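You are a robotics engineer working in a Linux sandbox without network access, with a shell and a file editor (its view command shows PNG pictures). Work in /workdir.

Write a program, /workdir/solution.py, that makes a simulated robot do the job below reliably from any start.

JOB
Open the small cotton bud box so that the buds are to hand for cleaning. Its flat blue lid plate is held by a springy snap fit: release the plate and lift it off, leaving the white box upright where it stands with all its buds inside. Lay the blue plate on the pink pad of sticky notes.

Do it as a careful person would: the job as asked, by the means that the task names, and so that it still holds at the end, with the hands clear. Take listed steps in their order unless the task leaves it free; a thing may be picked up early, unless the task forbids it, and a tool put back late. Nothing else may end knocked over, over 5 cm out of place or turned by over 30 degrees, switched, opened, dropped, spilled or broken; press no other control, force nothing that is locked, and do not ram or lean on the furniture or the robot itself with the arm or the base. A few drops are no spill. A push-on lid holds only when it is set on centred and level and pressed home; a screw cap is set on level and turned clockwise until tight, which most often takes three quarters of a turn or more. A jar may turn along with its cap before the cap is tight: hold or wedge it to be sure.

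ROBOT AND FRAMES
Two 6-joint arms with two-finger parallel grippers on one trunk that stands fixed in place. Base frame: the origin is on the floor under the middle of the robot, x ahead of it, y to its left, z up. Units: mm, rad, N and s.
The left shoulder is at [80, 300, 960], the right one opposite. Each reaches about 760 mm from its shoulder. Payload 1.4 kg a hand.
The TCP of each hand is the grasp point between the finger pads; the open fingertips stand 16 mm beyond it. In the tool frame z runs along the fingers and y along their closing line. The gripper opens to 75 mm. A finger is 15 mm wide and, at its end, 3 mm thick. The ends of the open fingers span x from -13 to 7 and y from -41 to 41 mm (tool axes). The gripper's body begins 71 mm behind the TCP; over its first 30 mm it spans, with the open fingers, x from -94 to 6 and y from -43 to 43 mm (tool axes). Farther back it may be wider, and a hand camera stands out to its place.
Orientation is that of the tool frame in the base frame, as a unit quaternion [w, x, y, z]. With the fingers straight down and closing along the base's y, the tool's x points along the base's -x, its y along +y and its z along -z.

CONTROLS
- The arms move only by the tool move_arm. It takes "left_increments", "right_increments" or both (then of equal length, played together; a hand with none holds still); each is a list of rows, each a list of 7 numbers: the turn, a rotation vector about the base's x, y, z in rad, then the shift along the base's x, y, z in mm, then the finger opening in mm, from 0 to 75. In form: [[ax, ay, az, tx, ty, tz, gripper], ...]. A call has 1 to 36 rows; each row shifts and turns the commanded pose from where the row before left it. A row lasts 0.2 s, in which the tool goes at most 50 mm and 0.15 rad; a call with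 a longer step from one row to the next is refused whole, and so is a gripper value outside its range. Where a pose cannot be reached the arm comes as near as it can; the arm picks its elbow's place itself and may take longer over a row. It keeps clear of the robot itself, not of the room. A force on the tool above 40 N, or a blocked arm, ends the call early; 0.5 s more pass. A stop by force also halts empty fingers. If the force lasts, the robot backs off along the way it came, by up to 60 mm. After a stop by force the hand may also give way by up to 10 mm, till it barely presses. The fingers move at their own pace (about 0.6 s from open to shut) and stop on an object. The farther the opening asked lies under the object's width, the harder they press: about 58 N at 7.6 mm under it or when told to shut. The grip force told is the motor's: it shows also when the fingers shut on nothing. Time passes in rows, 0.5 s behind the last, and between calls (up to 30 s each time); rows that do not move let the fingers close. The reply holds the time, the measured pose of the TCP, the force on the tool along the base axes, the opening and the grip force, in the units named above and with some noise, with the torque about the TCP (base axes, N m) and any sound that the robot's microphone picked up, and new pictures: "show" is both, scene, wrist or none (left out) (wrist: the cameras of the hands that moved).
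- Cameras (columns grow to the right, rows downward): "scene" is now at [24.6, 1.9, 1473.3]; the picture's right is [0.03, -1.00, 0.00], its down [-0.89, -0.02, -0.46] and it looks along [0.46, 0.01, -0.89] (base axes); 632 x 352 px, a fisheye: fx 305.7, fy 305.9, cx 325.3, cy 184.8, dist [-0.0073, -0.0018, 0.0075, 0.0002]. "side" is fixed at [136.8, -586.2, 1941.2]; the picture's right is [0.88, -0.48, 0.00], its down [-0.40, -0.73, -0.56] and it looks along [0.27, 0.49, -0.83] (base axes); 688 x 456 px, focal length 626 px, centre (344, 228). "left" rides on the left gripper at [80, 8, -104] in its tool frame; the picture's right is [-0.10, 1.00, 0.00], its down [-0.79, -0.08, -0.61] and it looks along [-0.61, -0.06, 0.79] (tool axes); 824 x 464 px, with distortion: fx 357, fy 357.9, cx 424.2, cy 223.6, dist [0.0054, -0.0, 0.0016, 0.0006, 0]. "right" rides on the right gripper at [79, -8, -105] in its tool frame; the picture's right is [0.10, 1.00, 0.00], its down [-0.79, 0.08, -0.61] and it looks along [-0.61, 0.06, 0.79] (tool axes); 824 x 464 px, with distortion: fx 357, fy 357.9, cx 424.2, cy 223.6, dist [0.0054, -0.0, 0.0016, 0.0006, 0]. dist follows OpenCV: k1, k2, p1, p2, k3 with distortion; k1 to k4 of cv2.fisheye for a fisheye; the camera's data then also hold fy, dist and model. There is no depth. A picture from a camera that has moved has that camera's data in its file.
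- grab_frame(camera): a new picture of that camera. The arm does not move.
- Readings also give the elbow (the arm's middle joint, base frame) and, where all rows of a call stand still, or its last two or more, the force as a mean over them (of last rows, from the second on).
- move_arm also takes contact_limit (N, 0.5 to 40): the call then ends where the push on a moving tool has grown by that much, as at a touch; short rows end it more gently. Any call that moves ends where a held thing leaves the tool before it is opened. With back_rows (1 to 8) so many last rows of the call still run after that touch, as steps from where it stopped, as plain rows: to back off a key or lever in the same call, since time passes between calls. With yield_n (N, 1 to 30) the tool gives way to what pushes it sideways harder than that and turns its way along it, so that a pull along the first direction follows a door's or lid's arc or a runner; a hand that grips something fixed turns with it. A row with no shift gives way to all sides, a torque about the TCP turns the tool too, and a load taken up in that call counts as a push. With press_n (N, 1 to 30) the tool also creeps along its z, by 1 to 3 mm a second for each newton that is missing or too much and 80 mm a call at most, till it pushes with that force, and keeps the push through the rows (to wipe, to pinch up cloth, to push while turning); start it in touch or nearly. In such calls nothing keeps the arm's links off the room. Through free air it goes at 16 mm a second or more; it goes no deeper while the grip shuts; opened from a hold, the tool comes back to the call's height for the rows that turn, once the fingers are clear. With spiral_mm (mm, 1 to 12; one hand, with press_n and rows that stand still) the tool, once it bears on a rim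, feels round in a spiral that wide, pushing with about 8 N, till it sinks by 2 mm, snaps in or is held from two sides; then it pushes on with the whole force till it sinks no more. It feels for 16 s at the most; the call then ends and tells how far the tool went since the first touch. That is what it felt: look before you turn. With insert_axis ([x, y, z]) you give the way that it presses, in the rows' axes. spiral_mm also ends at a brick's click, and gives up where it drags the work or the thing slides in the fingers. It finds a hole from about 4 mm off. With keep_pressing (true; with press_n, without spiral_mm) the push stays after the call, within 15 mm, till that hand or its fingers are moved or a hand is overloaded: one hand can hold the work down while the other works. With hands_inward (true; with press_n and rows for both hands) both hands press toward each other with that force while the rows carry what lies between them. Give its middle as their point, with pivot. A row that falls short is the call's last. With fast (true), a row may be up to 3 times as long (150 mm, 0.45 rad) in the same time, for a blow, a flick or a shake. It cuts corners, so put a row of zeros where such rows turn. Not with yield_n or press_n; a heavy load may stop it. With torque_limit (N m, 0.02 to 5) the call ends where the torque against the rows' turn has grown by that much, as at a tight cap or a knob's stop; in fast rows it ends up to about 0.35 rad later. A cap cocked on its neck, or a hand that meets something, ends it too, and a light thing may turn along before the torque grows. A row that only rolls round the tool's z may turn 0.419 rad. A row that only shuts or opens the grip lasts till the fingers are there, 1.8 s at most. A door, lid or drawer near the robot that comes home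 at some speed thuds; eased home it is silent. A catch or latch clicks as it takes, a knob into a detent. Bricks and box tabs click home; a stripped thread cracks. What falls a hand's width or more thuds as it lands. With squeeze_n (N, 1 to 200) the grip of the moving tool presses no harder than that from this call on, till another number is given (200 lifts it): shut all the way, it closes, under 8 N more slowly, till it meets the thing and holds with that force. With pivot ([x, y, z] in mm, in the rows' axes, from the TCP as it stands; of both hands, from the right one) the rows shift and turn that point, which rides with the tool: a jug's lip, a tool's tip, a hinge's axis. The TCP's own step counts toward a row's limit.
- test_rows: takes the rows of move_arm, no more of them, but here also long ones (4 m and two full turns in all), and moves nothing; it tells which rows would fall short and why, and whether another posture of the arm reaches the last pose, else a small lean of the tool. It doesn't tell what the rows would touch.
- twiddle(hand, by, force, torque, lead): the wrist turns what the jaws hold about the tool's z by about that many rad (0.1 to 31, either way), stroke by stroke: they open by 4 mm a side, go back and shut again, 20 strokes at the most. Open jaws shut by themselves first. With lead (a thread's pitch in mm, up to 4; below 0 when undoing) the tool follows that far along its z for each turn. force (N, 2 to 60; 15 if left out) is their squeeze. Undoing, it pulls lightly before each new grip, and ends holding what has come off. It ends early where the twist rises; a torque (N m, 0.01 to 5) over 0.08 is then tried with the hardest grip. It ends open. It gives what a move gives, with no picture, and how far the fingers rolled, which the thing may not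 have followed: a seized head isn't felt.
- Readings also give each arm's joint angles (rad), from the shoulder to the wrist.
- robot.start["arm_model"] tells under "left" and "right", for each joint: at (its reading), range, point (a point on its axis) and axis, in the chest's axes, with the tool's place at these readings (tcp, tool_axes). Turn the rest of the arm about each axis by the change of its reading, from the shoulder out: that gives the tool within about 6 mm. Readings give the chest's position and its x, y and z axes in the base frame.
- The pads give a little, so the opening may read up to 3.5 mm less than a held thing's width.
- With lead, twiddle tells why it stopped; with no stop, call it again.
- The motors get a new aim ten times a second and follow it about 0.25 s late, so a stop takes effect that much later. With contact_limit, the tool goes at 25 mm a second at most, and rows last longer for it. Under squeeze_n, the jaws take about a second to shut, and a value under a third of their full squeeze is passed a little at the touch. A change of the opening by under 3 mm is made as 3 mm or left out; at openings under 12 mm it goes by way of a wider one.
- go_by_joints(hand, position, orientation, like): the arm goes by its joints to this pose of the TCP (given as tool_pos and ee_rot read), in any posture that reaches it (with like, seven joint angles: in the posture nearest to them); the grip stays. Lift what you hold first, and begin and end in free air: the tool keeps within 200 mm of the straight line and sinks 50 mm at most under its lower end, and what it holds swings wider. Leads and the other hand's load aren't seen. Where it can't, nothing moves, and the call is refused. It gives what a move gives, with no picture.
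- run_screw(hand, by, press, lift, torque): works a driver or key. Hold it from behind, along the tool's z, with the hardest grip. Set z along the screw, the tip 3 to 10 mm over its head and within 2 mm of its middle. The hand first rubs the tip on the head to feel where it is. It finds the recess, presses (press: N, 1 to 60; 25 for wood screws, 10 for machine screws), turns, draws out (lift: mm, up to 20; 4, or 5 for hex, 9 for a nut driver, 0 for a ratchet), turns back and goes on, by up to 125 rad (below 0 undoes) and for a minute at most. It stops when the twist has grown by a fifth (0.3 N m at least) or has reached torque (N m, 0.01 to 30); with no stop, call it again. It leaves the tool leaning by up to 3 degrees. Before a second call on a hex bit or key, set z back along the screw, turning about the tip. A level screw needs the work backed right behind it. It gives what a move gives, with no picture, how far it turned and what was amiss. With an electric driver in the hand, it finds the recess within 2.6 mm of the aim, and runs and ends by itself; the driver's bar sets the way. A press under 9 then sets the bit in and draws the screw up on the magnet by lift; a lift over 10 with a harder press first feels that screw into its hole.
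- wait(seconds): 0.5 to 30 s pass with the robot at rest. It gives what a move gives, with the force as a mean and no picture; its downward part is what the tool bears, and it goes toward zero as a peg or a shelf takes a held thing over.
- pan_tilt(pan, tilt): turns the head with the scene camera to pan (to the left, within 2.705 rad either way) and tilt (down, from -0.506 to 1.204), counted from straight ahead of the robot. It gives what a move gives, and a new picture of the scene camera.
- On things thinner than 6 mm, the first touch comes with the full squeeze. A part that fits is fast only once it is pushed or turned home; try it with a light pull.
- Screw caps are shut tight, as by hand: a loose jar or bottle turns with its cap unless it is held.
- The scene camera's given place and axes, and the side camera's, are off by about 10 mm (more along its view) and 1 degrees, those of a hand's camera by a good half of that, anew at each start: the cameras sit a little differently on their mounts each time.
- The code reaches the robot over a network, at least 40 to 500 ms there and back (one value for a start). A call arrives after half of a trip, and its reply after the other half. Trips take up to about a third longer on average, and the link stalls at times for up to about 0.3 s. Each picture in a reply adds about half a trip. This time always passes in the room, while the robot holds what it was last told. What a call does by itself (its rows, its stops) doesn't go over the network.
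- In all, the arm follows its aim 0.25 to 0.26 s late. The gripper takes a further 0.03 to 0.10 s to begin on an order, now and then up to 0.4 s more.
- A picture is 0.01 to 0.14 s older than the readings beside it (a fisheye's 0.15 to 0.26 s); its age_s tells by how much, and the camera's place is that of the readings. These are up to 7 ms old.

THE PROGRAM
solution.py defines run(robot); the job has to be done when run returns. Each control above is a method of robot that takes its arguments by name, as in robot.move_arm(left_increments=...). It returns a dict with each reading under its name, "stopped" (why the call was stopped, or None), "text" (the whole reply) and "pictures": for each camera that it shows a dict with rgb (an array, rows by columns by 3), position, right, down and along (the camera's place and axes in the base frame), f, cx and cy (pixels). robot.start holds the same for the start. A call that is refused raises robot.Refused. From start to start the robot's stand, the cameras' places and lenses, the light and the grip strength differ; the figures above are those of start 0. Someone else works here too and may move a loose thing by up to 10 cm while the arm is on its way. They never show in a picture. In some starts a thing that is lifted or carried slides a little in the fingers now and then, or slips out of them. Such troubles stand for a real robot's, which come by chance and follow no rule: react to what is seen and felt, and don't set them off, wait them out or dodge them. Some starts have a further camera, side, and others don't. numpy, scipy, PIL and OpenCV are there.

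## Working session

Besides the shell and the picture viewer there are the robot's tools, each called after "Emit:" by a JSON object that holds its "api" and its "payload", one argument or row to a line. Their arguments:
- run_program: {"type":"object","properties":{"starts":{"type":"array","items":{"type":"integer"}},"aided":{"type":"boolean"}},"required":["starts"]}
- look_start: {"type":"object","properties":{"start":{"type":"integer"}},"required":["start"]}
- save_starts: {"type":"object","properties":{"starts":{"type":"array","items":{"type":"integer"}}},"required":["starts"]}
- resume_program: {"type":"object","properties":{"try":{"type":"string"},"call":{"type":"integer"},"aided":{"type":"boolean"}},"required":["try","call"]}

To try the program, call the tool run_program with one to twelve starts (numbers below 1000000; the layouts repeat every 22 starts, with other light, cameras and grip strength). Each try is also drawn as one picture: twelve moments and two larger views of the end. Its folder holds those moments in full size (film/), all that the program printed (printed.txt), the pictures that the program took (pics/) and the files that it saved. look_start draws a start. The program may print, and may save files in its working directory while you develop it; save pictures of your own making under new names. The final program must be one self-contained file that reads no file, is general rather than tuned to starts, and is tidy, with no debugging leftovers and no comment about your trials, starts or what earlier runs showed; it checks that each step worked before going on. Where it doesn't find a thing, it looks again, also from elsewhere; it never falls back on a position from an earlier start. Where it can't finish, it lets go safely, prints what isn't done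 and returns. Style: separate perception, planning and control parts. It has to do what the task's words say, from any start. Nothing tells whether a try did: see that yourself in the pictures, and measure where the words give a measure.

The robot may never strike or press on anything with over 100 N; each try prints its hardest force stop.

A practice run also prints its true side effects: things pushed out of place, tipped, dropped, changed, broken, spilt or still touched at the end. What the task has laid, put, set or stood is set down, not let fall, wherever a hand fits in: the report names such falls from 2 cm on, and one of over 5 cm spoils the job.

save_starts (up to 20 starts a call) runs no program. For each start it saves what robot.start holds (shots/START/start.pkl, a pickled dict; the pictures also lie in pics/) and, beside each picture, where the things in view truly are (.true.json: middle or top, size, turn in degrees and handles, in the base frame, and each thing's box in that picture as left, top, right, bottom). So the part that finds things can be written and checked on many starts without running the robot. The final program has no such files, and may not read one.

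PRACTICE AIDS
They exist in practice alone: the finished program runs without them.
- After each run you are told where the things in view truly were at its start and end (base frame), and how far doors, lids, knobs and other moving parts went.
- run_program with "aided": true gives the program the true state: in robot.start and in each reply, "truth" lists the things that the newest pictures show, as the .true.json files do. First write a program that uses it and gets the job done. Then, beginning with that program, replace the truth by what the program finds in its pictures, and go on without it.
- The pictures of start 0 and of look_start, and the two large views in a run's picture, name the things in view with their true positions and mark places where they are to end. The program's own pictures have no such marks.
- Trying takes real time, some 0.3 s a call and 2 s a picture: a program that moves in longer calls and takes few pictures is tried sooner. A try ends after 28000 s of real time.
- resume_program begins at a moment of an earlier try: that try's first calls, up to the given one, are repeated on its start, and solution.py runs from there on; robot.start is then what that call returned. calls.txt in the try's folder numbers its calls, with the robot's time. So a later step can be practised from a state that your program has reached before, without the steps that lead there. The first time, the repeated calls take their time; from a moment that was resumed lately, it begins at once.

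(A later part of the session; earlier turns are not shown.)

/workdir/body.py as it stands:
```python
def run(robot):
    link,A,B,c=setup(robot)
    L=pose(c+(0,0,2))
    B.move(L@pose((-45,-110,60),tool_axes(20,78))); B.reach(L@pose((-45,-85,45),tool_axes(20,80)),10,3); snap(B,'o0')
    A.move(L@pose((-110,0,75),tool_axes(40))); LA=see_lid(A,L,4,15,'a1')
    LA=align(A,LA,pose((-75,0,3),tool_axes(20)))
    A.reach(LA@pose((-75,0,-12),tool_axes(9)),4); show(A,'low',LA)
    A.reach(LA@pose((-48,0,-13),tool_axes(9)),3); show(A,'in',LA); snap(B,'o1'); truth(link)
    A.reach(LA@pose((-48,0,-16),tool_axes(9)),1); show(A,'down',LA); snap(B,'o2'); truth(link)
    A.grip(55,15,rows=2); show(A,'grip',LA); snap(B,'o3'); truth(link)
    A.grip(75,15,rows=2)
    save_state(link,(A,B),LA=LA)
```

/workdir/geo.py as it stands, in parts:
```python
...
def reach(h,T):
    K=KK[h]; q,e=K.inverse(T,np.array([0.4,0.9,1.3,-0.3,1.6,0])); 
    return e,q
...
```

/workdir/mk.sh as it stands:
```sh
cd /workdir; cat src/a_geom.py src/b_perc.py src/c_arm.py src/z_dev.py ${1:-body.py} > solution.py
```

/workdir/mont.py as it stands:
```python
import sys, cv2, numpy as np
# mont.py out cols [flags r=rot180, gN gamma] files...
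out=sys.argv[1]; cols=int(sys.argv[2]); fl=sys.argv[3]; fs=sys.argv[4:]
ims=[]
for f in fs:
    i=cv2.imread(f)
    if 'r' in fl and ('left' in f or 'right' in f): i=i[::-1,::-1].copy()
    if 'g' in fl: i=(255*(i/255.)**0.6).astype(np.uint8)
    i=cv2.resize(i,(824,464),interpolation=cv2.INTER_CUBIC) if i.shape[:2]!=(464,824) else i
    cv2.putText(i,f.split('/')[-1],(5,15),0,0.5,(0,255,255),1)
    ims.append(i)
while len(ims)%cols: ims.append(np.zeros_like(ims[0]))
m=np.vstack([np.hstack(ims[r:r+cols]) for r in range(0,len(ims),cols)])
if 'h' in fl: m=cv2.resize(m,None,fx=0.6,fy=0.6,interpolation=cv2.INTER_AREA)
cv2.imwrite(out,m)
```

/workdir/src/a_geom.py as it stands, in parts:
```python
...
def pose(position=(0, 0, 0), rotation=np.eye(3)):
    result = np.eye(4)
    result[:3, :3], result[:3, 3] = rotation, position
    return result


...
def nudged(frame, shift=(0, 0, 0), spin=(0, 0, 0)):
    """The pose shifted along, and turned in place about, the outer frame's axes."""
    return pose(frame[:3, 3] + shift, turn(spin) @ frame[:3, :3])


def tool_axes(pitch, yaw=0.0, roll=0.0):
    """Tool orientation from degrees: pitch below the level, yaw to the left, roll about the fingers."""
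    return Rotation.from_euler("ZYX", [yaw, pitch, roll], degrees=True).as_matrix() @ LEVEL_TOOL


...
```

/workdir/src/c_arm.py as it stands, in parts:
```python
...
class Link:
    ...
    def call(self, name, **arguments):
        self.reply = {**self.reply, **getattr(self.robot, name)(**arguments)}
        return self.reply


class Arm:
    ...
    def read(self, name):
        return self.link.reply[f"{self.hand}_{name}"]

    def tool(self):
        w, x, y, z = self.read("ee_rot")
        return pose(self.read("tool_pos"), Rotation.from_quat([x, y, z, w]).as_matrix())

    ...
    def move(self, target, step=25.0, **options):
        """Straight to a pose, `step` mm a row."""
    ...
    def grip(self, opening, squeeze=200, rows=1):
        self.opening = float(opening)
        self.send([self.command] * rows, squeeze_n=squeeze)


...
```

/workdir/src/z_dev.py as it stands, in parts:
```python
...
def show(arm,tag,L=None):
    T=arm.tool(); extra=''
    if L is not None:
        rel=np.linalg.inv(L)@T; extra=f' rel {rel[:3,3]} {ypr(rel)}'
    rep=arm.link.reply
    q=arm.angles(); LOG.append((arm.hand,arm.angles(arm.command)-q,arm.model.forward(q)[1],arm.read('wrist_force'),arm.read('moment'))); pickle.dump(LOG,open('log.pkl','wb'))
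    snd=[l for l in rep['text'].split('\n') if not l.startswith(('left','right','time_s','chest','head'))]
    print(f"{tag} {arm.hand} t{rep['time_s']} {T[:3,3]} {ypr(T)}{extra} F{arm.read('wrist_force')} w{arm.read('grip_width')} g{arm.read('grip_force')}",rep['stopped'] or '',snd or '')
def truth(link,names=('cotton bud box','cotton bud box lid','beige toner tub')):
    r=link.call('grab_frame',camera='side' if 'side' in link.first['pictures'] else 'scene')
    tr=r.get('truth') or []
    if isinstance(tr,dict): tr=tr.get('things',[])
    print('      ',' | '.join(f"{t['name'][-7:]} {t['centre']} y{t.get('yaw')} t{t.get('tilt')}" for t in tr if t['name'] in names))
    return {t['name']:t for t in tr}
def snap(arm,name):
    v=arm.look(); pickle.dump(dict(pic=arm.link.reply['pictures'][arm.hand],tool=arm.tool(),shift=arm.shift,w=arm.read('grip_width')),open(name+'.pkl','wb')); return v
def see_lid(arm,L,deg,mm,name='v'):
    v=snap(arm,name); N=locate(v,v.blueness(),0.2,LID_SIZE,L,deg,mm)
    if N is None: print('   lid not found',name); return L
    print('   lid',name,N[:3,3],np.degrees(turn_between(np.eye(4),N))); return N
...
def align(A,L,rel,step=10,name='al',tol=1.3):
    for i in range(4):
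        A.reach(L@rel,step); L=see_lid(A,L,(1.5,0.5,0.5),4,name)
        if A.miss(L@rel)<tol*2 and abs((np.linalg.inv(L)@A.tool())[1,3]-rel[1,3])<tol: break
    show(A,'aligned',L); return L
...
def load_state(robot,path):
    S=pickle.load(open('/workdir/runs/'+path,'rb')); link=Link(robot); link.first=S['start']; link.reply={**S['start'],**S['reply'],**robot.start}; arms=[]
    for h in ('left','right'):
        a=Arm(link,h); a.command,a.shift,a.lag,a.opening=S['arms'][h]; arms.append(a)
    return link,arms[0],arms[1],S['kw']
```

Emit:
{"api": "run_program", "payload": {
  "starts": [0],
  "aided": true
}}

```text
start 0: the program crashed; ended at 14 s after 9 calls; force stops 0; side effects: none; picture: runs/013_start0/film.png
truly, at the start (base frame, mm): cotton bud box middle [680.0, 70.0, 921.0], turned 0.0 degrees; black USB plug middle [543.0, 243.0, 804.0], turned -59.0 degrees; black USB lead middle [568.0, 411.0, 802.0]; sticky notes middle [530.0, 70.0, 805.0], turned 0.0 degrees; second white USB plug middle [644.0, 489.0, 804.0], turned -23.0 degrees; white USB lead middle [524.0, 605.0, 809.0]; toner tub lid middle [680.0, 70.0, 907.0], turned 0.0 degrees; cotton bud box lid middle [680.0, 70.0, 932.0], turned 0.0 degrees; beige toner tub middle [680.0, 70.0, 853.0], turned 0.0 degrees; inspection lamp middle [600.0, 623.0, 955.0], turned 20.0 degrees; second black USB plug middle [786.0, 334.0, 804.0], turned -42.0 degrees; dark grey laptop middle [564.0, 280.0, 521.0], turned -90.0 degrees; black laptop lid middle [568.0, 242.0, 510.0], turned to -0.0 degrees (shut 0.0, open 135.0); black laptop middle [568.0, 242.0, 497.0], turned -91.0 degrees
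truly, at the end (base frame, mm): cotton bud box middle [680.0, 70.0, 921.0], turned 0.0 degrees; cotton bud box lid middle [680.0, 70.0, 932.0], turned 0.0 degrees; toner tub lid middle [680.0, 70.0, 907.0], turned 0.0 degrees; beige toner tub middle [680.0, 70.0, 853.0], turned 0.0 degrees; sticky notes middle [530.0, 70.0, 805.0], turned 0.0 degrees; black USB plug middle [543.0, 243.0, 804.0], turned -59.0 degrees; black USB lead middle [568.0, 411.0, 802.0]; second black USB plug middle [786.0, 334.0, 804.0], turned -42.0 degrees; pen pot middle [860.0, 250.0, 849.0], turned 0.0 degrees; second white USB plug middle [644.0, 489.0, 804.0], turned -23.0 degrees; inspection lamp middle [600.0, 623.0, 955.0], turned 20.0 degrees; inspection lamp switch middle [530.0, 590.0, 822.0], turned to 0.0 degrees (shut 0.0, open 14.0)
truly, parts that move: black laptop lid turns from 0 (shut) to 135 (open) degrees: -0 at the start, -0 to -0 on the way, -0 at the end; inspection lamp switch turns from 0 (shut) to 14 (open) degrees: 0 at the start, 0 to 0 on the way, 0 at the end
       bud box [680.0, 70.0, 921.0] y0.0 t0 | box lid [680.0, 70.0, 932.0] y0.0 t0 | ner tub [680.0, 70.0, 853.0] y0.0 t0
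[-6.7  1.3 -6.7]
[-12.   -4.8   5.4]
Traceback (most recent call last):
  File "solution.py", line 449, in run
    B.move(L@pose((-45,-110,60),tool_axes(20,78))); B.reach(L@pose((-45,-85,45),tool_axes(20,80)),10,3); snap(B,'o0')
                                                    ~~~~~~~^^^^^^^^^^^^^^^^^^^^^^^^^^^^^^^^^^^^^^^^^^^^
  File "solution.py", line 380, in reach
    if not self.move(target, step):
           ~~~~~~~~~^^^^^^^^^^^^^^
  File "solution.py", line 350, in move
    path = self.joint_path(target, step)
  File "solution.py", line 344, in joint_path
    raise Failure(f"the {self.hand} hand cannot reach {np.round(target[:3, 3])}")
<run_path>.Failure: the right hand cannot reach [635. -15. 979.]
```

```bash
cd /workdir; cat > t4.py <<'E'
exec(open('geo.py').read().split("if __name__")[0])
print(KK['right'].low,KK['right'].high)
for c in [(680,70,934),(730,20,934),(680,20,934)]:
  print(c)
  for p,y,off in [(20,80,(-45,-85,45)),(20,70,(-45,-85,45)),(20,60,(-55,-80,45)),(35,70,(-45,-85,20)),(35,60,(-55,-80,20)),(30,80,(-45,-85,20)),(20,50,(-65,-75,45))]:
    print('  ',p,y,off,'%.0f'%reach('right',pose(np.add(c,off),tool_axes(p,y)))[0],reach('right',pose(np.add(c,off),tool_axes(p,y)))[1].round(2).tolist())
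E
python3 t4.py
```

```text
[-2.6 -1.5  0.  -1.5  0.  -2.1] [3.  2.1 3.1 1.5 3.1 2.1]
(680, 70, 934)
   20 80 (-45, -85, 45) 20 [0.26, 1.22, 0.3, 0.77, 0.55, -0.64]
   20 70 (-45, -85, 45) 0 [0.28, 0.94, 0.87, 0.31, 0.71, -0.44]
   20 60 (-55, -80, 45) 0 [0.33, 0.78, 1.18, 0.06, 0.9, -0.29]
   35 70 (-45, -85, 20) 12 [0.32, 1.08, 0.53, 0.79, 0.88, -0.62]
   35 60 (-55, -80, 20) 0 [0.36, 0.98, 0.71, 0.61, 1.03, -0.44]
   30 80 (-45, -85, 20) 25 [0.29, 1.34, 0.04, 1.09, 0.69, -0.78]
   20 50 (-65, -75, 45) 0 [0.38, 0.68, 1.36, -0.09, 1.11, -0.18]
(730, 20, 934)
   20 80 (-45, -85, 45) 48 [0.16, 1.36, 0.03, 0.99, 0.48, -0.76]
   20 70 (-45, -85, 45) 15 [0.18, 1.36, 0.03, 0.8, 0.62, -0.53]
   20 60 (-55, -80, 45) 0 [0.21, 0.98, 0.8, 0.28, 0.8, -0.36]
   35 70 (-45, -85, 20) 51 [0.22, 1.17, 0.38, 0.92, 0.81, -0.72]
   35 60 (-55, -80, 20) 21 [0.25, 1.16, 0.38, 0.81, 0.95, -0.53]
   30 80 (-45, -85, 20) 62 [0.19, 1.14, 0.49, 0.93, 0.63, -0.89]
   20 50 (-65, -75, 45) 0 [0.26, 0.83, 1.11, 0.05, 1.0, -0.24]
(680, 20, 934)
   20 80 (-45, -85, 45) 1 [0.17, 1.29, 0.13, 0.97, 0.49, -0.76]
   20 70 (-45, -85, 45) 0 [0.19, 0.88, 0.96, 0.35, 0.63, -0.52]
   20 60 (-55, -80, 45) 0 [0.23, 0.72, 1.27, 0.06, 0.82, -0.35]
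   35 70 (-45, -85, 20) 27 [0.24, 1.19, 0.28, 1.0, 0.82, -0.71]
   35 60 (-55, -80, 20) 0 [0.28, 0.89, 0.88, 0.57, 0.96, -0.51]
   30 80 (-45, -85, 20) 22 [0.2, 1.25, 0.21, 1.11, 0.64, -0.89]
   20 50 (-65, -75, 45) 0 [0.29, 0.62, 1.46, -0.1, 1.02, -0.22]
```

```bash
cd /workdir; sed -i "s/    B.move(L@pose((-45,-110,60),tool_axes(20,78))); B.reach(L@pose((-45,-85,45),tool_axes(20,80)),10,3); snap(B,'o0')/    B.opening=0.; B.move(L@pose((-45,-110,60),tool_axes(20,66))); B.reach(L@pose((-28,-75,45),tool_axes(18,68)),10,3); snap(B,'o0')/" body.py; sh mk.sh
```

```text
(no output)
```

Emit:
{"api": "run_program", "payload": {
  "starts": [0],
  "aided": true
}}

```text
start 0: the program ran to its end; ended at 48 s after 43 calls; force stops 0; side effects: none; picture: runs/014_start0/film.png
truly, at the start (base frame, mm): cotton bud box middle [680.0, 70.0, 921.0], turned 0.0 degrees; black USB plug middle [543.0, 243.0, 804.0], turned -59.0 degrees; black USB lead middle [568.0, 411.0, 802.0]; sticky notes middle [530.0, 70.0, 805.0], turned 0.0 degrees; second white USB plug middle [644.0, 489.0, 804.0], turned -23.0 degrees; white USB lead middle [524.0, 605.0, 809.0]; toner tub lid middle [680.0, 70.0, 907.0], turned 0.0 degrees; cotton bud box lid middle [680.0, 70.0, 932.0], turned 0.0 degrees; beige toner tub middle [680.0, 70.0, 853.0], turned 0.0 degrees; inspection lamp middle [600.0, 623.0, 955.0], turned 20.0 degrees; second black USB plug middle [786.0, 334.0, 804.0], turned -42.0 degrees; dark grey laptop middle [564.0, 280.0, 521.0], turned -90.0 degrees; black laptop lid middle [568.0, 242.0, 510.0], turned to -0.0 degrees (shut 0.0, open 135.0); black laptop middle [568.0, 242.0, 497.0], turned -91.0 degrees
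truly, at the end (base frame, mm): cotton bud box middle [680.0, 69.0, 921.0], turned 1.0 degrees; cotton bud box lid middle [680.0, 69.0, 932.0], turned 1.0 degrees; toner tub lid middle [680.0, 70.0, 907.0], turned 0.0 degrees; beige toner tub middle [680.0, 70.0, 853.0], turned 0.0 degrees; sticky notes middle [530.0, 70.0, 805.0], turned 0.0 degrees; pen pot middle [860.0, 250.0, 849.0], turned 0.0 degrees; second black USB plug middle [786.0, 334.0, 804.0], turned -42.0 degrees; black USB lead middle [568.0, 411.0, 802.0]; glue gun middle [632.0, -29.0, 505.0], turned 0.0 degrees; second white USB plug middle [644.0, 489.0, 804.0], turned -23.0 degrees
truly, parts that move: black laptop lid turns from 0 (shut) to 135 (open) degrees: -0 at the start, -0 to -0 on the way, -0 at the end; inspection lamp switch turns from 0 (shut) to 14 (open) degrees: 0 at the start, 0 to 0 on the way, 0 at the end
       bud box [680.0, 70.0, 921.0] y0.0 t0 | box lid [680.0, 70.0, 932.0] y0.0 t0 | ner tub [680.0, 70.0, 853.0] y0.0 t0
[-6.3  1.5 -6.3]
[-12.2  -5.    5. ]
   lid a1 [684.8  62.1 944.6] [-4.5 -1.3  0.9]
   lid al [681.7  67.2 948.1] [-5.1 -1.5  1.1]
   lid al [681.4  69.2 949.5] [-5.1 -1.6  1.2]
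aligned left t31.7 [606.7  66.6 949.4] [18.6 -0.6 -5.1] rel [-74.7  -1.1   1.8] [20.2  0.   0.3] F[1.5, -1.3, -1.7] w75.0 g0.1  ['taken']
low left t39.1 [606.1  65.9 934.6] [ 7.5  0.5 -5. ] rel [-75.7  -0.5 -13. ] [9.  0.  0.1] F[-2.8, 2.2, 1.5] w75.0 g0.1  
in left t42.9 [634.2  66.7 935.4] [ 7.5  0.3 -4.9] rel [-47.6  -0.3 -12.9] [ 9.  -0.1  0.3] F[2.0, -1.4, -1.7] w75.0 g0.1  
       bud box [680.0, 70.0, 921.0] y0.0 t0 | box lid [680.0, 70.0, 932.0] y0.0 t0 | ner tub [680.0, 70.0, 853.0] y0.0 t0
down left t44.7 [633.7  67.  932.2] [ 7.5  0.6 -5.2] rel [-48.2   0.3 -16.1] [ 9.   0.2 -0. ] F[-0.9, 0.3, 1.5] w75.0 g0.1  
       bud box [680.0, 70.0, 921.0] y0.0 t0 | box lid [680.0, 70.0, 932.0] y0.0 t0 | ner tub [680.0, 70.0, 853.0] y0.0 t0
grip left t46.3 [633.6  67.2 932. ] [ 7.5  0.8 -5.1] rel [-48.3   0.5 -16.2] [ 9.   0.4 -0. ] F[-1.0, 0.4, 2.5] w67.5 g9.9  
       bud box [680.0, 69.0, 921.0] y1.0 t0 | box lid [680.0, 69.0, 932.0] y1.0 t0 | ner tub [680.0, 70.0, 853.0] y0.0 t0
saved state at t 47.7
```

```bash
cd /workdir; P=runs/014_start0/pics; ls $P | grep right.png | tr '\n' ' '; F=$(ls $P/*right.png | tail -4); python3 mont.py m0.png 2 rg $F
```

```text
000_right.png 009_right.png 015_right.png 042_right.png 045_right.png 048_right.png 
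```

View /workdir/m0.png

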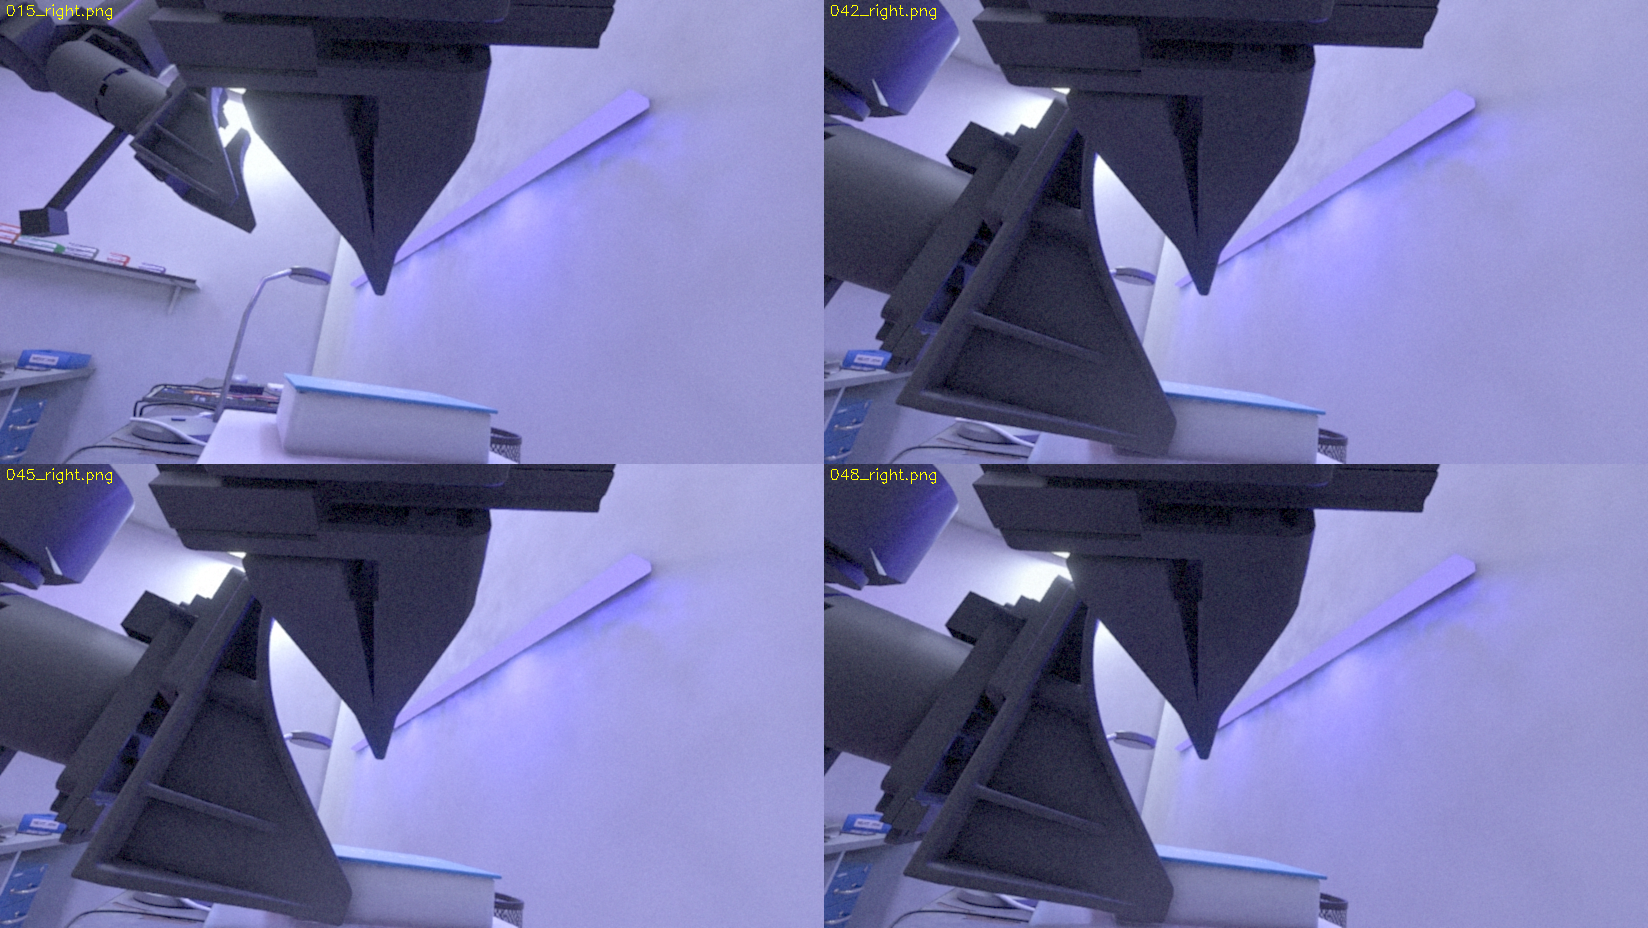

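```bash
cd /workdir; cat > crop.py <<'E'
import sys,cv2,numpy as np
# crop.py out x0 y0 x1 y1 scale cols files (hand pictures are turned upright first)
out=sys.argv[1]; x0,y0,x1,y1=map(int,sys.argv[2:6]); s=float(sys.argv[6]); cols=int(sys.argv[7]); ims=[]
for f in sys.argv[8:]:
    i=cv2.imread(f)
    if 'left' in f or 'right' in f: i=i[::-1,::-1]
    i=cv2.resize(i[y0:y1,x0:x1],None,fx=s,fy=s,interpolation=cv2.INTER_CUBIC); i=(255*(i/255.)**0.7).astype(np.uint8)
    cv2.putText(i,f.split('/')[-1],(5,15),0,0.5,(0,255,255),1); ims.append(i)
while len(ims)%cols: ims.append(np.zeros_like(ims[0]))
cv2.imwrite(out,np.vstack([np.hstack(ims[r:r+cols]) for r in range(0,len(ims),cols)]))
E
P=runs/014_start0/pics; python3 crop.py m0.png 240 350 520 464 4 1 $P/015_right.png $P/048_right.png
```

```text
(no output)
```

View /workdir/m0.png

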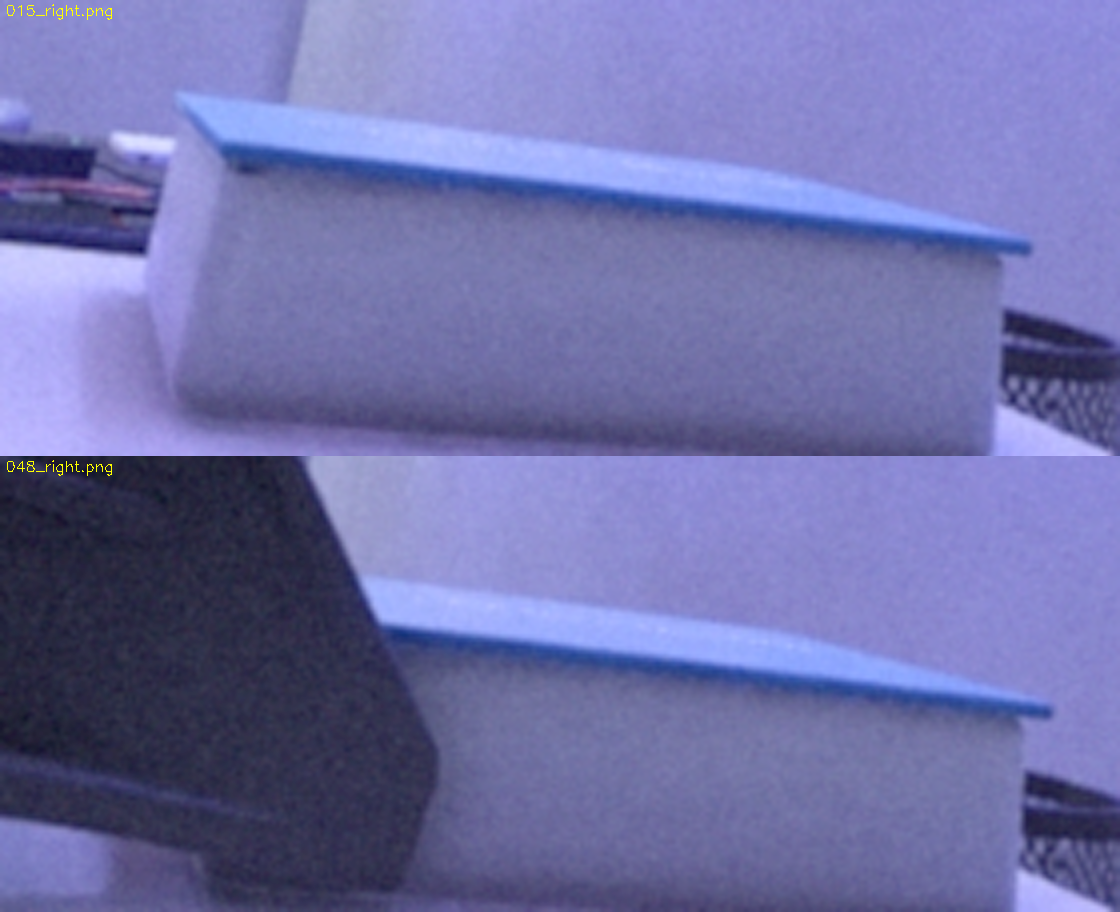

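```bash
cd /workdir; cat > body.py <<'E'
def run(robot):
    link,A,B,kw=load_state(robot,'014_start0/state.pkl'); LA=kw['LA']
    for x in (-52,-55,-57,-59,-61,-63):
        A.reach(LA@pose((x,0,-17),tool_axes(9)),1,0.7); 
        A.grip(55,12,rows=3); show(A,'grip',LA); snap(B,'o3'); truth(link)
        A.grip(55,40,rows=3); show(A,'grip',LA); truth(link)
        if A.read('grip_width')<60: break
        A.grip(75,40,rows=2)
E
sh mk.sh; tail -3 runs/014_start0/calls.txt
```

```text
41 46.4 s grab_frame
42 46.5 s grab_frame
43 47.7 s move_arm
```

Emit:
{"api": "resume_program", "payload": {
  "try": "014_start0",
  "call": 43,
  "aided": true
}}

```text
start 0: the program ran to its end; ended at 100 s after 56 calls; force stops 0; side effects: toner box/cap is still touched; picture: runs/015_start0/film.png
truly, at the start (base frame, mm): cotton bud box middle [680.0, 70.0, 921.0], turned 0.0 degrees; black USB plug middle [543.0, 243.0, 804.0], turned -59.0 degrees; black USB lead middle [568.0, 411.0, 802.0]; sticky notes middle [530.0, 70.0, 805.0], turned 0.0 degrees; second white USB plug middle [644.0, 489.0, 804.0], turned -23.0 degrees; white USB lead middle [524.0, 605.0, 809.0]; toner tub lid middle [680.0, 70.0, 907.0], turned 0.0 degrees; cotton bud box lid middle [680.0, 70.0, 932.0], turned 0.0 degrees; beige toner tub middle [680.0, 70.0, 853.0], turned 0.0 degrees; inspection lamp middle [600.0, 623.0, 955.0], turned 20.0 degrees; second black USB plug middle [786.0, 334.0, 804.0], turned -42.0 degrees; dark grey laptop middle [564.0, 280.0, 521.0], turned -90.0 degrees; black laptop lid middle [568.0, 242.0, 510.0], turned to -0.0 degrees (shut 0.0, open 135.0); black laptop middle [568.0, 242.0, 497.0], turned -91.0 degrees
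truly, at the end (base frame, mm): cotton bud box middle [680.0, 72.0, 921.0], turned 2.0 degrees; toner tub lid middle [680.0, 71.0, 907.0], turned 0.0 degrees; cotton bud box lid middle [680.0, 72.0, 932.0], turned 2.0 degrees; beige toner tub middle [680.0, 71.0, 853.0], turned 0.0 degrees; sticky notes middle [530.0, 70.0, 805.0], turned 0.0 degrees; black USB plug middle [543.0, 243.0, 804.0], turned -59.0 degrees; pen pot middle [860.0, 250.0, 849.0], turned 0.0 degrees; second black USB plug middle [786.0, 334.0, 804.0], turned -42.0 degrees; black USB lead middle [568.0, 411.0, 802.0]; glue gun middle [632.0, -29.0, 505.0], turned 0.0 degrees; second white USB plug middle [644.0, 489.0, 804.0], turned -23.0 degrees; black laptop lid middle [568.0, 242.0, 510.0], turned to -0.0 degrees (shut 0.0, open 135.0)
truly, parts that move: black laptop lid turns from 0 (shut) to 135 (open) degrees: -0 at the start, -0 to -0 on the way, -0 at the end
ub [680.0, 70.0, 853.0] y0.0 t0
grip left t65.0 [626.9  67.1 931.1] [ 7.3  0.6 -5.1] rel [-55.    0.6 -17. ] [8.9 0.1 0. ] F[-1.0, 0.6, 1.1] w67.3 g7.9  
       bud box [680.0, 72.0, 921.0] y1.0 t0 | box lid [680.0, 72.0, 932.0] y1.0 t0 | ner tub [680.0, 70.0, 853.0] y0.0 t0
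grip left t66.4 [626.8  67.3 931.1] [ 7.3  0.7 -5. ] rel [-55.1   0.8 -16.9] [8.9 0.2 0.1] F[-1.1, 1.1, 1.2] w66.7 g37.2  
       bud box [680.0, 72.0, 921.0] y1.0 t0 | box lid [680.0, 72.0, 932.0] y1.0 t0 | ner tub [680.0, 70.0, 853.0] y0.0 t0
grip left t73.1 [624.7  67.1 931.3] [ 7.3  0.8 -5.1] rel [-57.2   0.6 -16.7] [ 8.9  0.4 -0. ] F[-1.2, 1.6, 0.7] w67.5 g8.4  
       bud box [680.0, 72.0, 921.0] y1.0 t0 | box lid [680.0, 72.0, 932.0] y1.0 t0 | ner tub [680.0, 70.0, 853.0] y0.0 t0
grip left t74.5 [624.7  67.1 931.3] [ 7.3  0.8 -5.1] rel [-57.2   0.6 -16.7] [ 8.9  0.4 -0. ] F[-1.2, 1.1, 1.7] w66.8 g37.0  
       bud box [680.0, 72.0, 921.0] y1.0 t0 | box lid [680.0, 72.0, 932.0] y1.0 t0 | ner tub [680.0, 70.0, 853.0] y0.0 t0
grip left t81.4 [623.   66.6 931.3] [ 7.3  0.5 -5.2] rel [-58.9   0.2 -16.7] [ 8.9  0.  -0. ] F[-2.0, 1.9, 1.2] w67.2 g14.6  
       bud box [680.0, 72.0, 921.0] y2.0 t0 | box lid [680.0, 72.0, 932.0] y2.0 t0 | ner tub [680.0, 71.0, 853.0] y0.0 t0
grip left t82.8 [623.   66.5 931.3] [ 7.2  0.7 -5. ] rel [-58.9   0.1 -16.7] [8.7 0.2 0.1] F[-3.4, 3.2, 1.9] w66.8 g38.1  
       bud box [680.0, 72.0, 921.0] y2.0 t0 | box lid [680.0, 72.0, 932.0] y2.0 t0 | ner tub [680.0, 71.0, 853.0] y0.0 t0
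grip left t90.7 [620.6  66.3 931. ] [ 7.3  0.5 -5.2] rel [-61.3  -0.  -16.9] [ 8.8  0.  -0. ] F[2.7, -1.3, 1.8] w65.7 g14.4  
       bud box [680.0, 71.0, 921.0] y2.0 t0 | box lid [680.0, 71.0, 932.0] y2.0 t0 | ner tub [680.0, 71.0, 853.0] y0.0 t0
grip left t92.1 [620.6  66.4 931. ] [ 7.3  0.5 -5.2] rel [-61.3   0.1 -16.9] [ 8.8  0.  -0. ] F[3.0, -1.2, 1.1] w65.3 g38.5  
       bud box [680.0, 71.0, 921.0] y2.0 t0 | box lid [680.0, 71.0, 932.0] y2.0 t0 | ner tub [680.0, 71.0, 853.0] y0.0 t0
grip left t97.3 [618.8  66.2 931.2] [ 7.2  0.4 -5.3] rel [-63.1  -0.1 -16.7] [ 8.7 -0.1 -0.1] F[0.9, 0.2, 1.7] w65.7 g14.4  
       bud box [680.0, 72.0, 921.0] y2.0 t0 | box lid [680.0, 72.0, 932.0] y2.0 t0 | ner tub [680.0, 71.0, 853.0] y0.0 t0
grip left t98.7 [618.8  66.3 931.1] [ 7.2  0.5 -5.3] rel [-63.1  -0.  -16.8] [ 8.7  0.  -0.2] F[-0.1, 0.5, 1.7] w65.3 g38.5  
       bud box [680.0, 72.0, 921.0] y2.0 t0 | box lid [680.0, 72.0, 932.0] y2.0 t0 | ner tub [680.0, 71.0, 853.0] y0.0 t0
```

```bash
cd /workdir; grep -n "" runs/015_start0/calls.txt | sed -n '1,3p;78,100p'; cat >> src/z_dev.py <<'E'
def raw(arm,rows,**o):
    rows=[[*map(float,r),float(arm.opening)] if len(r)==6 else [*map(float,r)] for r in rows]
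    r=arm.link.call('move_arm',**{arm.hand+'_increments':rows},**o)
    for q in rows: arm.command=nudged(arm.command,q[3:6],q[:3])
    if r['stopped']: arm.command=arm.tool()
    return r
E
cat > body.py <<'E'
def run(robot):
    link,A,B,kw=load_state(robot,'014_start0/state.pkl'); LA=kw['LA']; A.opening=55.; A.command=A.tool()
    show(A,'start',LA); truth(link)
    r=raw(A,[[0]*6]*8,press_n=6,insert_axis=[0,0,-1],keep_pressing=True,squeeze_n=200); print(r['text']); show(A,'pressed',LA); truth(link)
    for i in range(5):
        r=raw(A,[[0,0.015,0,0,0,0]]*5,press_n=8,insert_axis=[0,0,-1],keep_pressing=True,pivot=[15,0,-3]); show(A,'turned',LA); truth(link); snap(B,'o')
E
sh mk.sh
```

```text
1:1 1.3 s pan_tilt
2:2 1.4 s grab_frame
3:3 3.0 s move_arm
78:78 81.5 s grab_frame
79:79 82.8 s move_arm
80:80 82.8 s grab_frame
81:81 84.0 s move_arm
82:82 85.4 s move_arm
83:83 86.6 s move_arm
84:84 87.8 s move_arm
85:85 89.0 s move_arm
86:86 90.7 s move_arm
87:87 90.8 s grab_frame
88:88 90.9 s grab_frame
89:89 92.1 s move_arm
90:90 92.2 s grab_frame
91:91 93.2 s move_arm
92:92 94.3 s move_arm
93:93 95.5 s move_arm
94:94 97.3 s move_arm
95:95 97.4 s grab_frame
96:96 97.5 s grab_frame
97:97 98.7 s move_arm
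98:98 98.8 s grab_frame
99:99 100.0 s move_arm
```

Emit:
{"api": "resume_program", "payload": {
  "try": "015_start0",
  "call": 89,
  "aided": true
}}

```text
start 0: the program ran to its end; ended at 104 s after 18 calls; force stops 0; side effects: cotton bud box is still touched; cotton bud box/cap is still touched; picture: runs/016_start0/film.png
truly, at the start (base frame, mm): cotton bud box middle [680.0, 70.0, 921.0], turned 0.0 degrees; black USB plug middle [543.0, 243.0, 804.0], turned -59.0 degrees; black USB lead middle [568.0, 411.0, 802.0]; sticky notes middle [530.0, 70.0, 805.0], turned 0.0 degrees; second white USB plug middle [644.0, 489.0, 804.0], turned -23.0 degrees; white USB lead middle [524.0, 605.0, 809.0]; toner tub lid middle [680.0, 70.0, 907.0], turned 0.0 degrees; cotton bud box lid middle [680.0, 70.0, 932.0], turned 0.0 degrees; beige toner tub middle [680.0, 70.0, 853.0], turned 0.0 degrees; inspection lamp middle [600.0, 623.0, 955.0], turned 20.0 degrees; second black USB plug middle [786.0, 334.0, 804.0], turned -42.0 degrees; dark grey laptop middle [564.0, 280.0, 521.0], turned -90.0 degrees; black laptop lid middle [568.0, 242.0, 510.0], turned to -0.0 degrees (shut 0.0, open 135.0); black laptop middle [568.0, 242.0, 497.0], turned -91.0 degrees
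truly, at the end (base frame, mm): cotton bud box middle [709.0, 67.0, 925.0], turned 5.0 degrees; toner tub lid middle [696.0, 69.0, 909.0], turned -3.0 degrees; cotton bud box lid middle [711.0, 67.0, 936.0], turned 5.0 degrees; beige toner tub middle [694.0, 69.0, 855.0], turned -3.0 degrees; sticky notes middle [530.0, 70.0, 805.0], turned 0.0 degrees; pen pot middle [860.0, 250.0, 849.0], turned 0.0 degrees; second black USB plug middle [786.0, 334.0, 804.0], turned -42.0 degrees; black USB lead middle [568.0, 411.0, 802.0]; glue gun middle [632.0, -29.0, 505.0], turned 0.0 degrees; second white USB plug middle [644.0, 489.0, 804.0], turned -23.0 degrees
truly, parts that move: black laptop lid turns from 0 (shut) to 135 (open) degrees: -0 at the start, -0 to -0 on the way, -0 at the end
[680.0, 71.0, 932.0] y2.0 t0 | ner tub [680.0, 71.0, 853.0] y0.0 t0
time_s: 94.4
left_tool_pos: [623.1, 65.8, 930.6]
left_ee_rot: [0.674, -0.044, 0.737, -0.033]
left_wrist_force: [-1.0, 0.7, 5.3]
left_mean force: [-1.09, 0.89, 4.98]
left_still pressing with: 6
left_moment: [0.14, 0.13, 0.0]
left_grip_width: 65.1
left_grip_force: 57.5
left_joint angles: [0.524, 0.726, 0.0, 1.775, -0.826, 2.103, 0.162]
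left_elbow: [229.1, 201.9, 1157.1]
right_tool_pos: [650.4, -4.0, 979.3]
right_ee_rot: [0.489, -0.452, 0.669, 0.328]
right_wrist_force: [3.3, 1.0, 0.9]
right_mean force: [3.38, 0.83, -0.13]
right_moment: [-0.01, 0.03, 0.06]
right_grip_width: 0.0
right_grip_force: 42.6
right_joint angles: [0.293, 0.997, 0.0, 0.805, 0.243, 0.737, -0.367]
right_elbow: [291.0, -230.1, 1103.0]
left joints allow a turn about the tool's z of: [2.094, -1.745]
chest position: [-0.2, 0.0, 959.9]
chest axes: [[1.0, 0.0, 0.0001], [0.0, 1.0, 0.0], [-0.0001, 0.0, 1.0]]
head pan, tilt: [0.051, 0.801]
pressed left t94.4 [623.1  65.8 930.6] [ 5.1  0.6 -6.2] rel [-58.8  -0.6 -17.5] [ 6.7 -0.  -1.1] F[-1.0, 0.7, 5.3] w65.1 g57.5  
       bud box [683.0, 71.0, 923.0] y2.0 t2 | box lid [682.0, 71.0, 934.0] y2.0 t2 | ner tub [680.0, 71.0, 853.0] y0.0 t0
turned left t96.0 [627.9  65.3 929.7] [ 6.4  1.2 -6.7] rel [-54.1  -1.1 -18.5] [ 7.9  0.6 -1.5] F[-3.9, 1.8, 4.7] w65.1 g57.3  
       bud box [687.0, 70.0, 922.0] y3.0 t2 | box lid [686.0, 71.0, 933.0] y3.0 t2 | ner tub [682.0, 69.0, 853.0] y0.0 t0
turned left t97.8 [633.1  63.6 930.7] [ 8.3  1.5 -7.8] rel [-48.9  -2.9 -17.8] [ 9.8  1.1 -2.6] F[-5.3, 2.8, 4.5] w65.1 g57.0  
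       bud box [691.0, 70.0, 922.0] y4.0 t3 | box lid [691.0, 70.0, 933.0] y4.0 t3 | ner tub [684.0, 69.0, 853.0] y0.0 t0
turned left t99.7 [639.2  61.6 930.5] [10.7  1.3 -8.3] rel [-42.8  -5.  -18.4] [12.1  1.2 -3.1] F[-3.1, -0.5, 6.6] w65.1 g57.3  
       bud box [697.0, 68.0, 923.0] y4.0 t3 | box lid [698.0, 69.0, 933.0] y4.0 t3 | ner tub [687.0, 69.0, 853.0] y-1.0 t0
turned left t101.4 [645.1  60.2 930.8] [13.2  1.2 -8.8] rel [-37.   -6.6 -18.4] [14.7  1.3 -3.5] F[-5.4, 1.0, 7.0] w65.1 g56.9  ['heard: pop']
       bud box [703.0, 67.0, 923.0] y5.0 t4 | box lid [704.0, 68.0, 934.0] y4.0 t4 | ner tub [691.0, 69.0, 853.0] y-2.0 t0
turned left t103.4 [651.5  59.1 933.5] [15.8  1.2 -9.3] rel [-30.5  -8.  -16. ] [17.2  1.5 -4. ] F[-7.5, 3.0, 6.7] w65.1 g57.8  
       bud box [709.0, 67.0, 925.0] y5.0 t4 | box lid [711.0, 67.0, 935.0] y5.0 t5 | ner tub [694.0, 69.0, 855.0] y-3.0 t2
```

```bash
cd /workdir; P=runs/016_start0/pics; ls $P | grep right.png | tr '\n' ' '; python3 crop.py m0.png 200 330 620 464 2 2 $(ls $P/*right.png | tail -6)
```

```text
114_right.png 117_right.png 120_right.png 124_right.png 127_right.png 
```

View /workdir/m0.png

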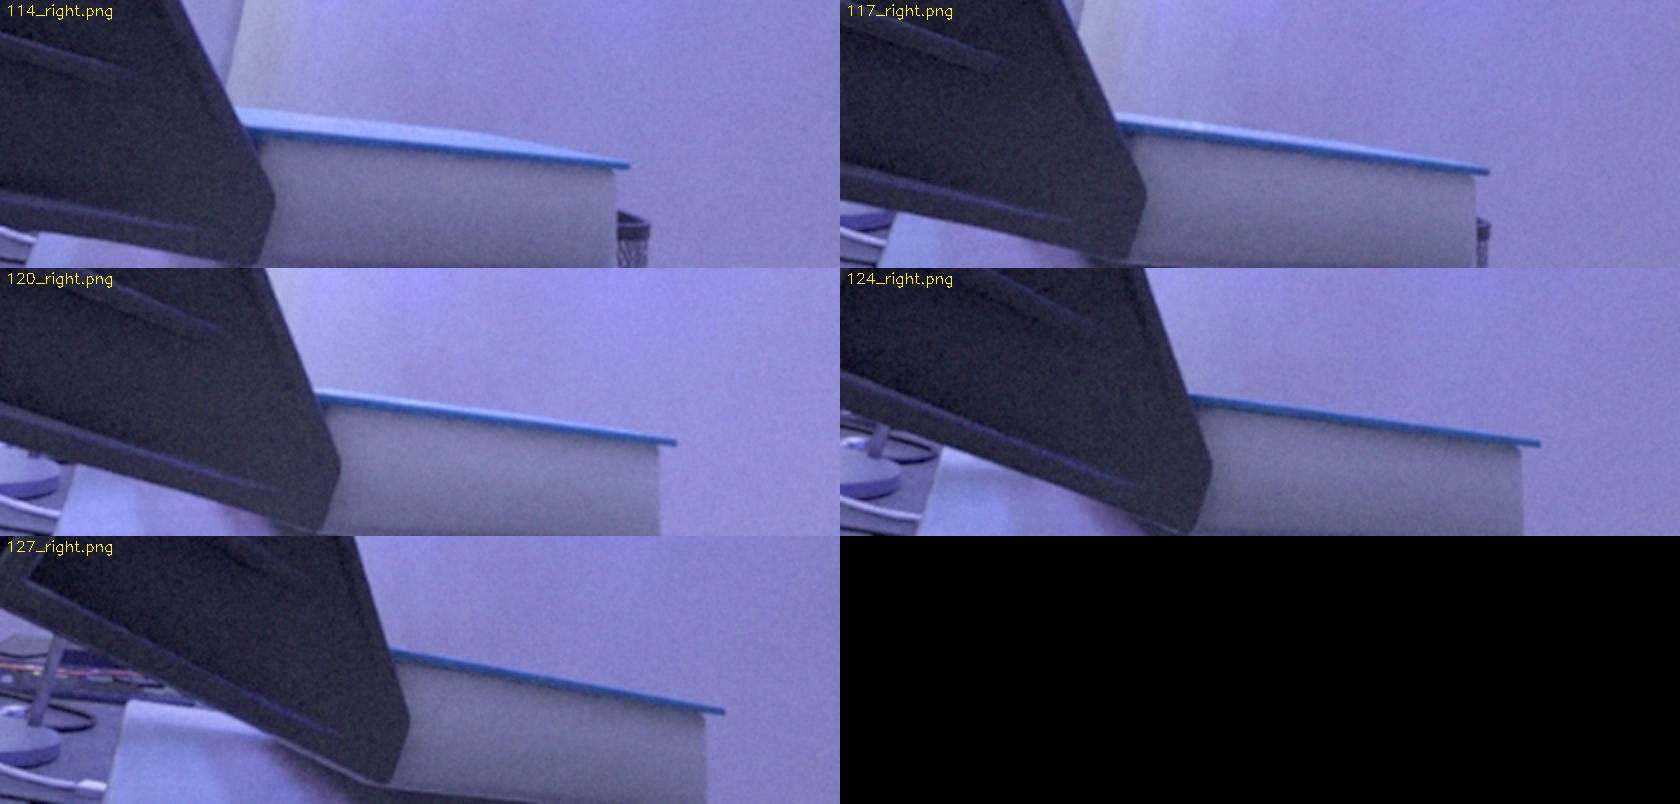

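```bash
cd /workdir; tail -20 runs/016_start0/calls.txt | tr '\n' ';'; cat > body.py <<'E'
def run(robot):
    link,A,B,kw=load_state(robot,'014_start0/state.pkl'); LA=kw['LA']; A.opening=55.; A.command=A.tool()
    show(A,'start',LA); truth(link)
    raw(A,[[0,0,0,0,0,1]]*2); show(A,'relaxed',LA); truth(link)
    A.grip(75,rows=3); show(A,'open',LA); truth(link); snap(B,'o')
    A.move(nudged(A.tool(),(-15,0,15)),4); show(A,'back',LA); truth(link); snap(B,'o')
    LA=nudged(LA,(22,-3,0),(0,0,0.06))
    LA=see_lid(A,LA,3,10)
    LA=align(A,LA,pose((-75,0,3),tool_axes(20)))
    A.reach(LA@pose((-22,0,1),tool_axes(20)),3); show(A,'in',LA); truth(link)
    A.grip(55,15,rows=3); show(A,'grip',LA); truth(link)
    A.move(nudged(A.tool(),(0,0,12)),2); show(A,'lift',LA); truth(link); snap(B,'o')
    A.move(nudged(A.tool(),(-10,0,20)),4); show(A,'lift',LA); truth(link); snap(B,'o'); snap(A,'a')
E
sh mk.sh
```

```text
88 90.9 s grab_frame;89 92.1 s move_arm;90 92.2 s grab_frame;91 94.4 s move_arm;92 94.4 s grab_frame;93 96.0 s move_arm;94 96.1 s grab_frame;95 96.2 s grab_frame;96 97.8 s move_arm;97 97.9 s grab_frame;98 98.0 s grab_frame;99 99.7 s move_arm;100 99.7 s grab_frame;101 99.8 s grab_frame;102 101.4 s move_arm;103 101.5 s grab_frame;104 101.6 s grab_frame;105 103.4 s move_arm;106 103.5 s grab_frame;107 103.7 s grab_frame;
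```

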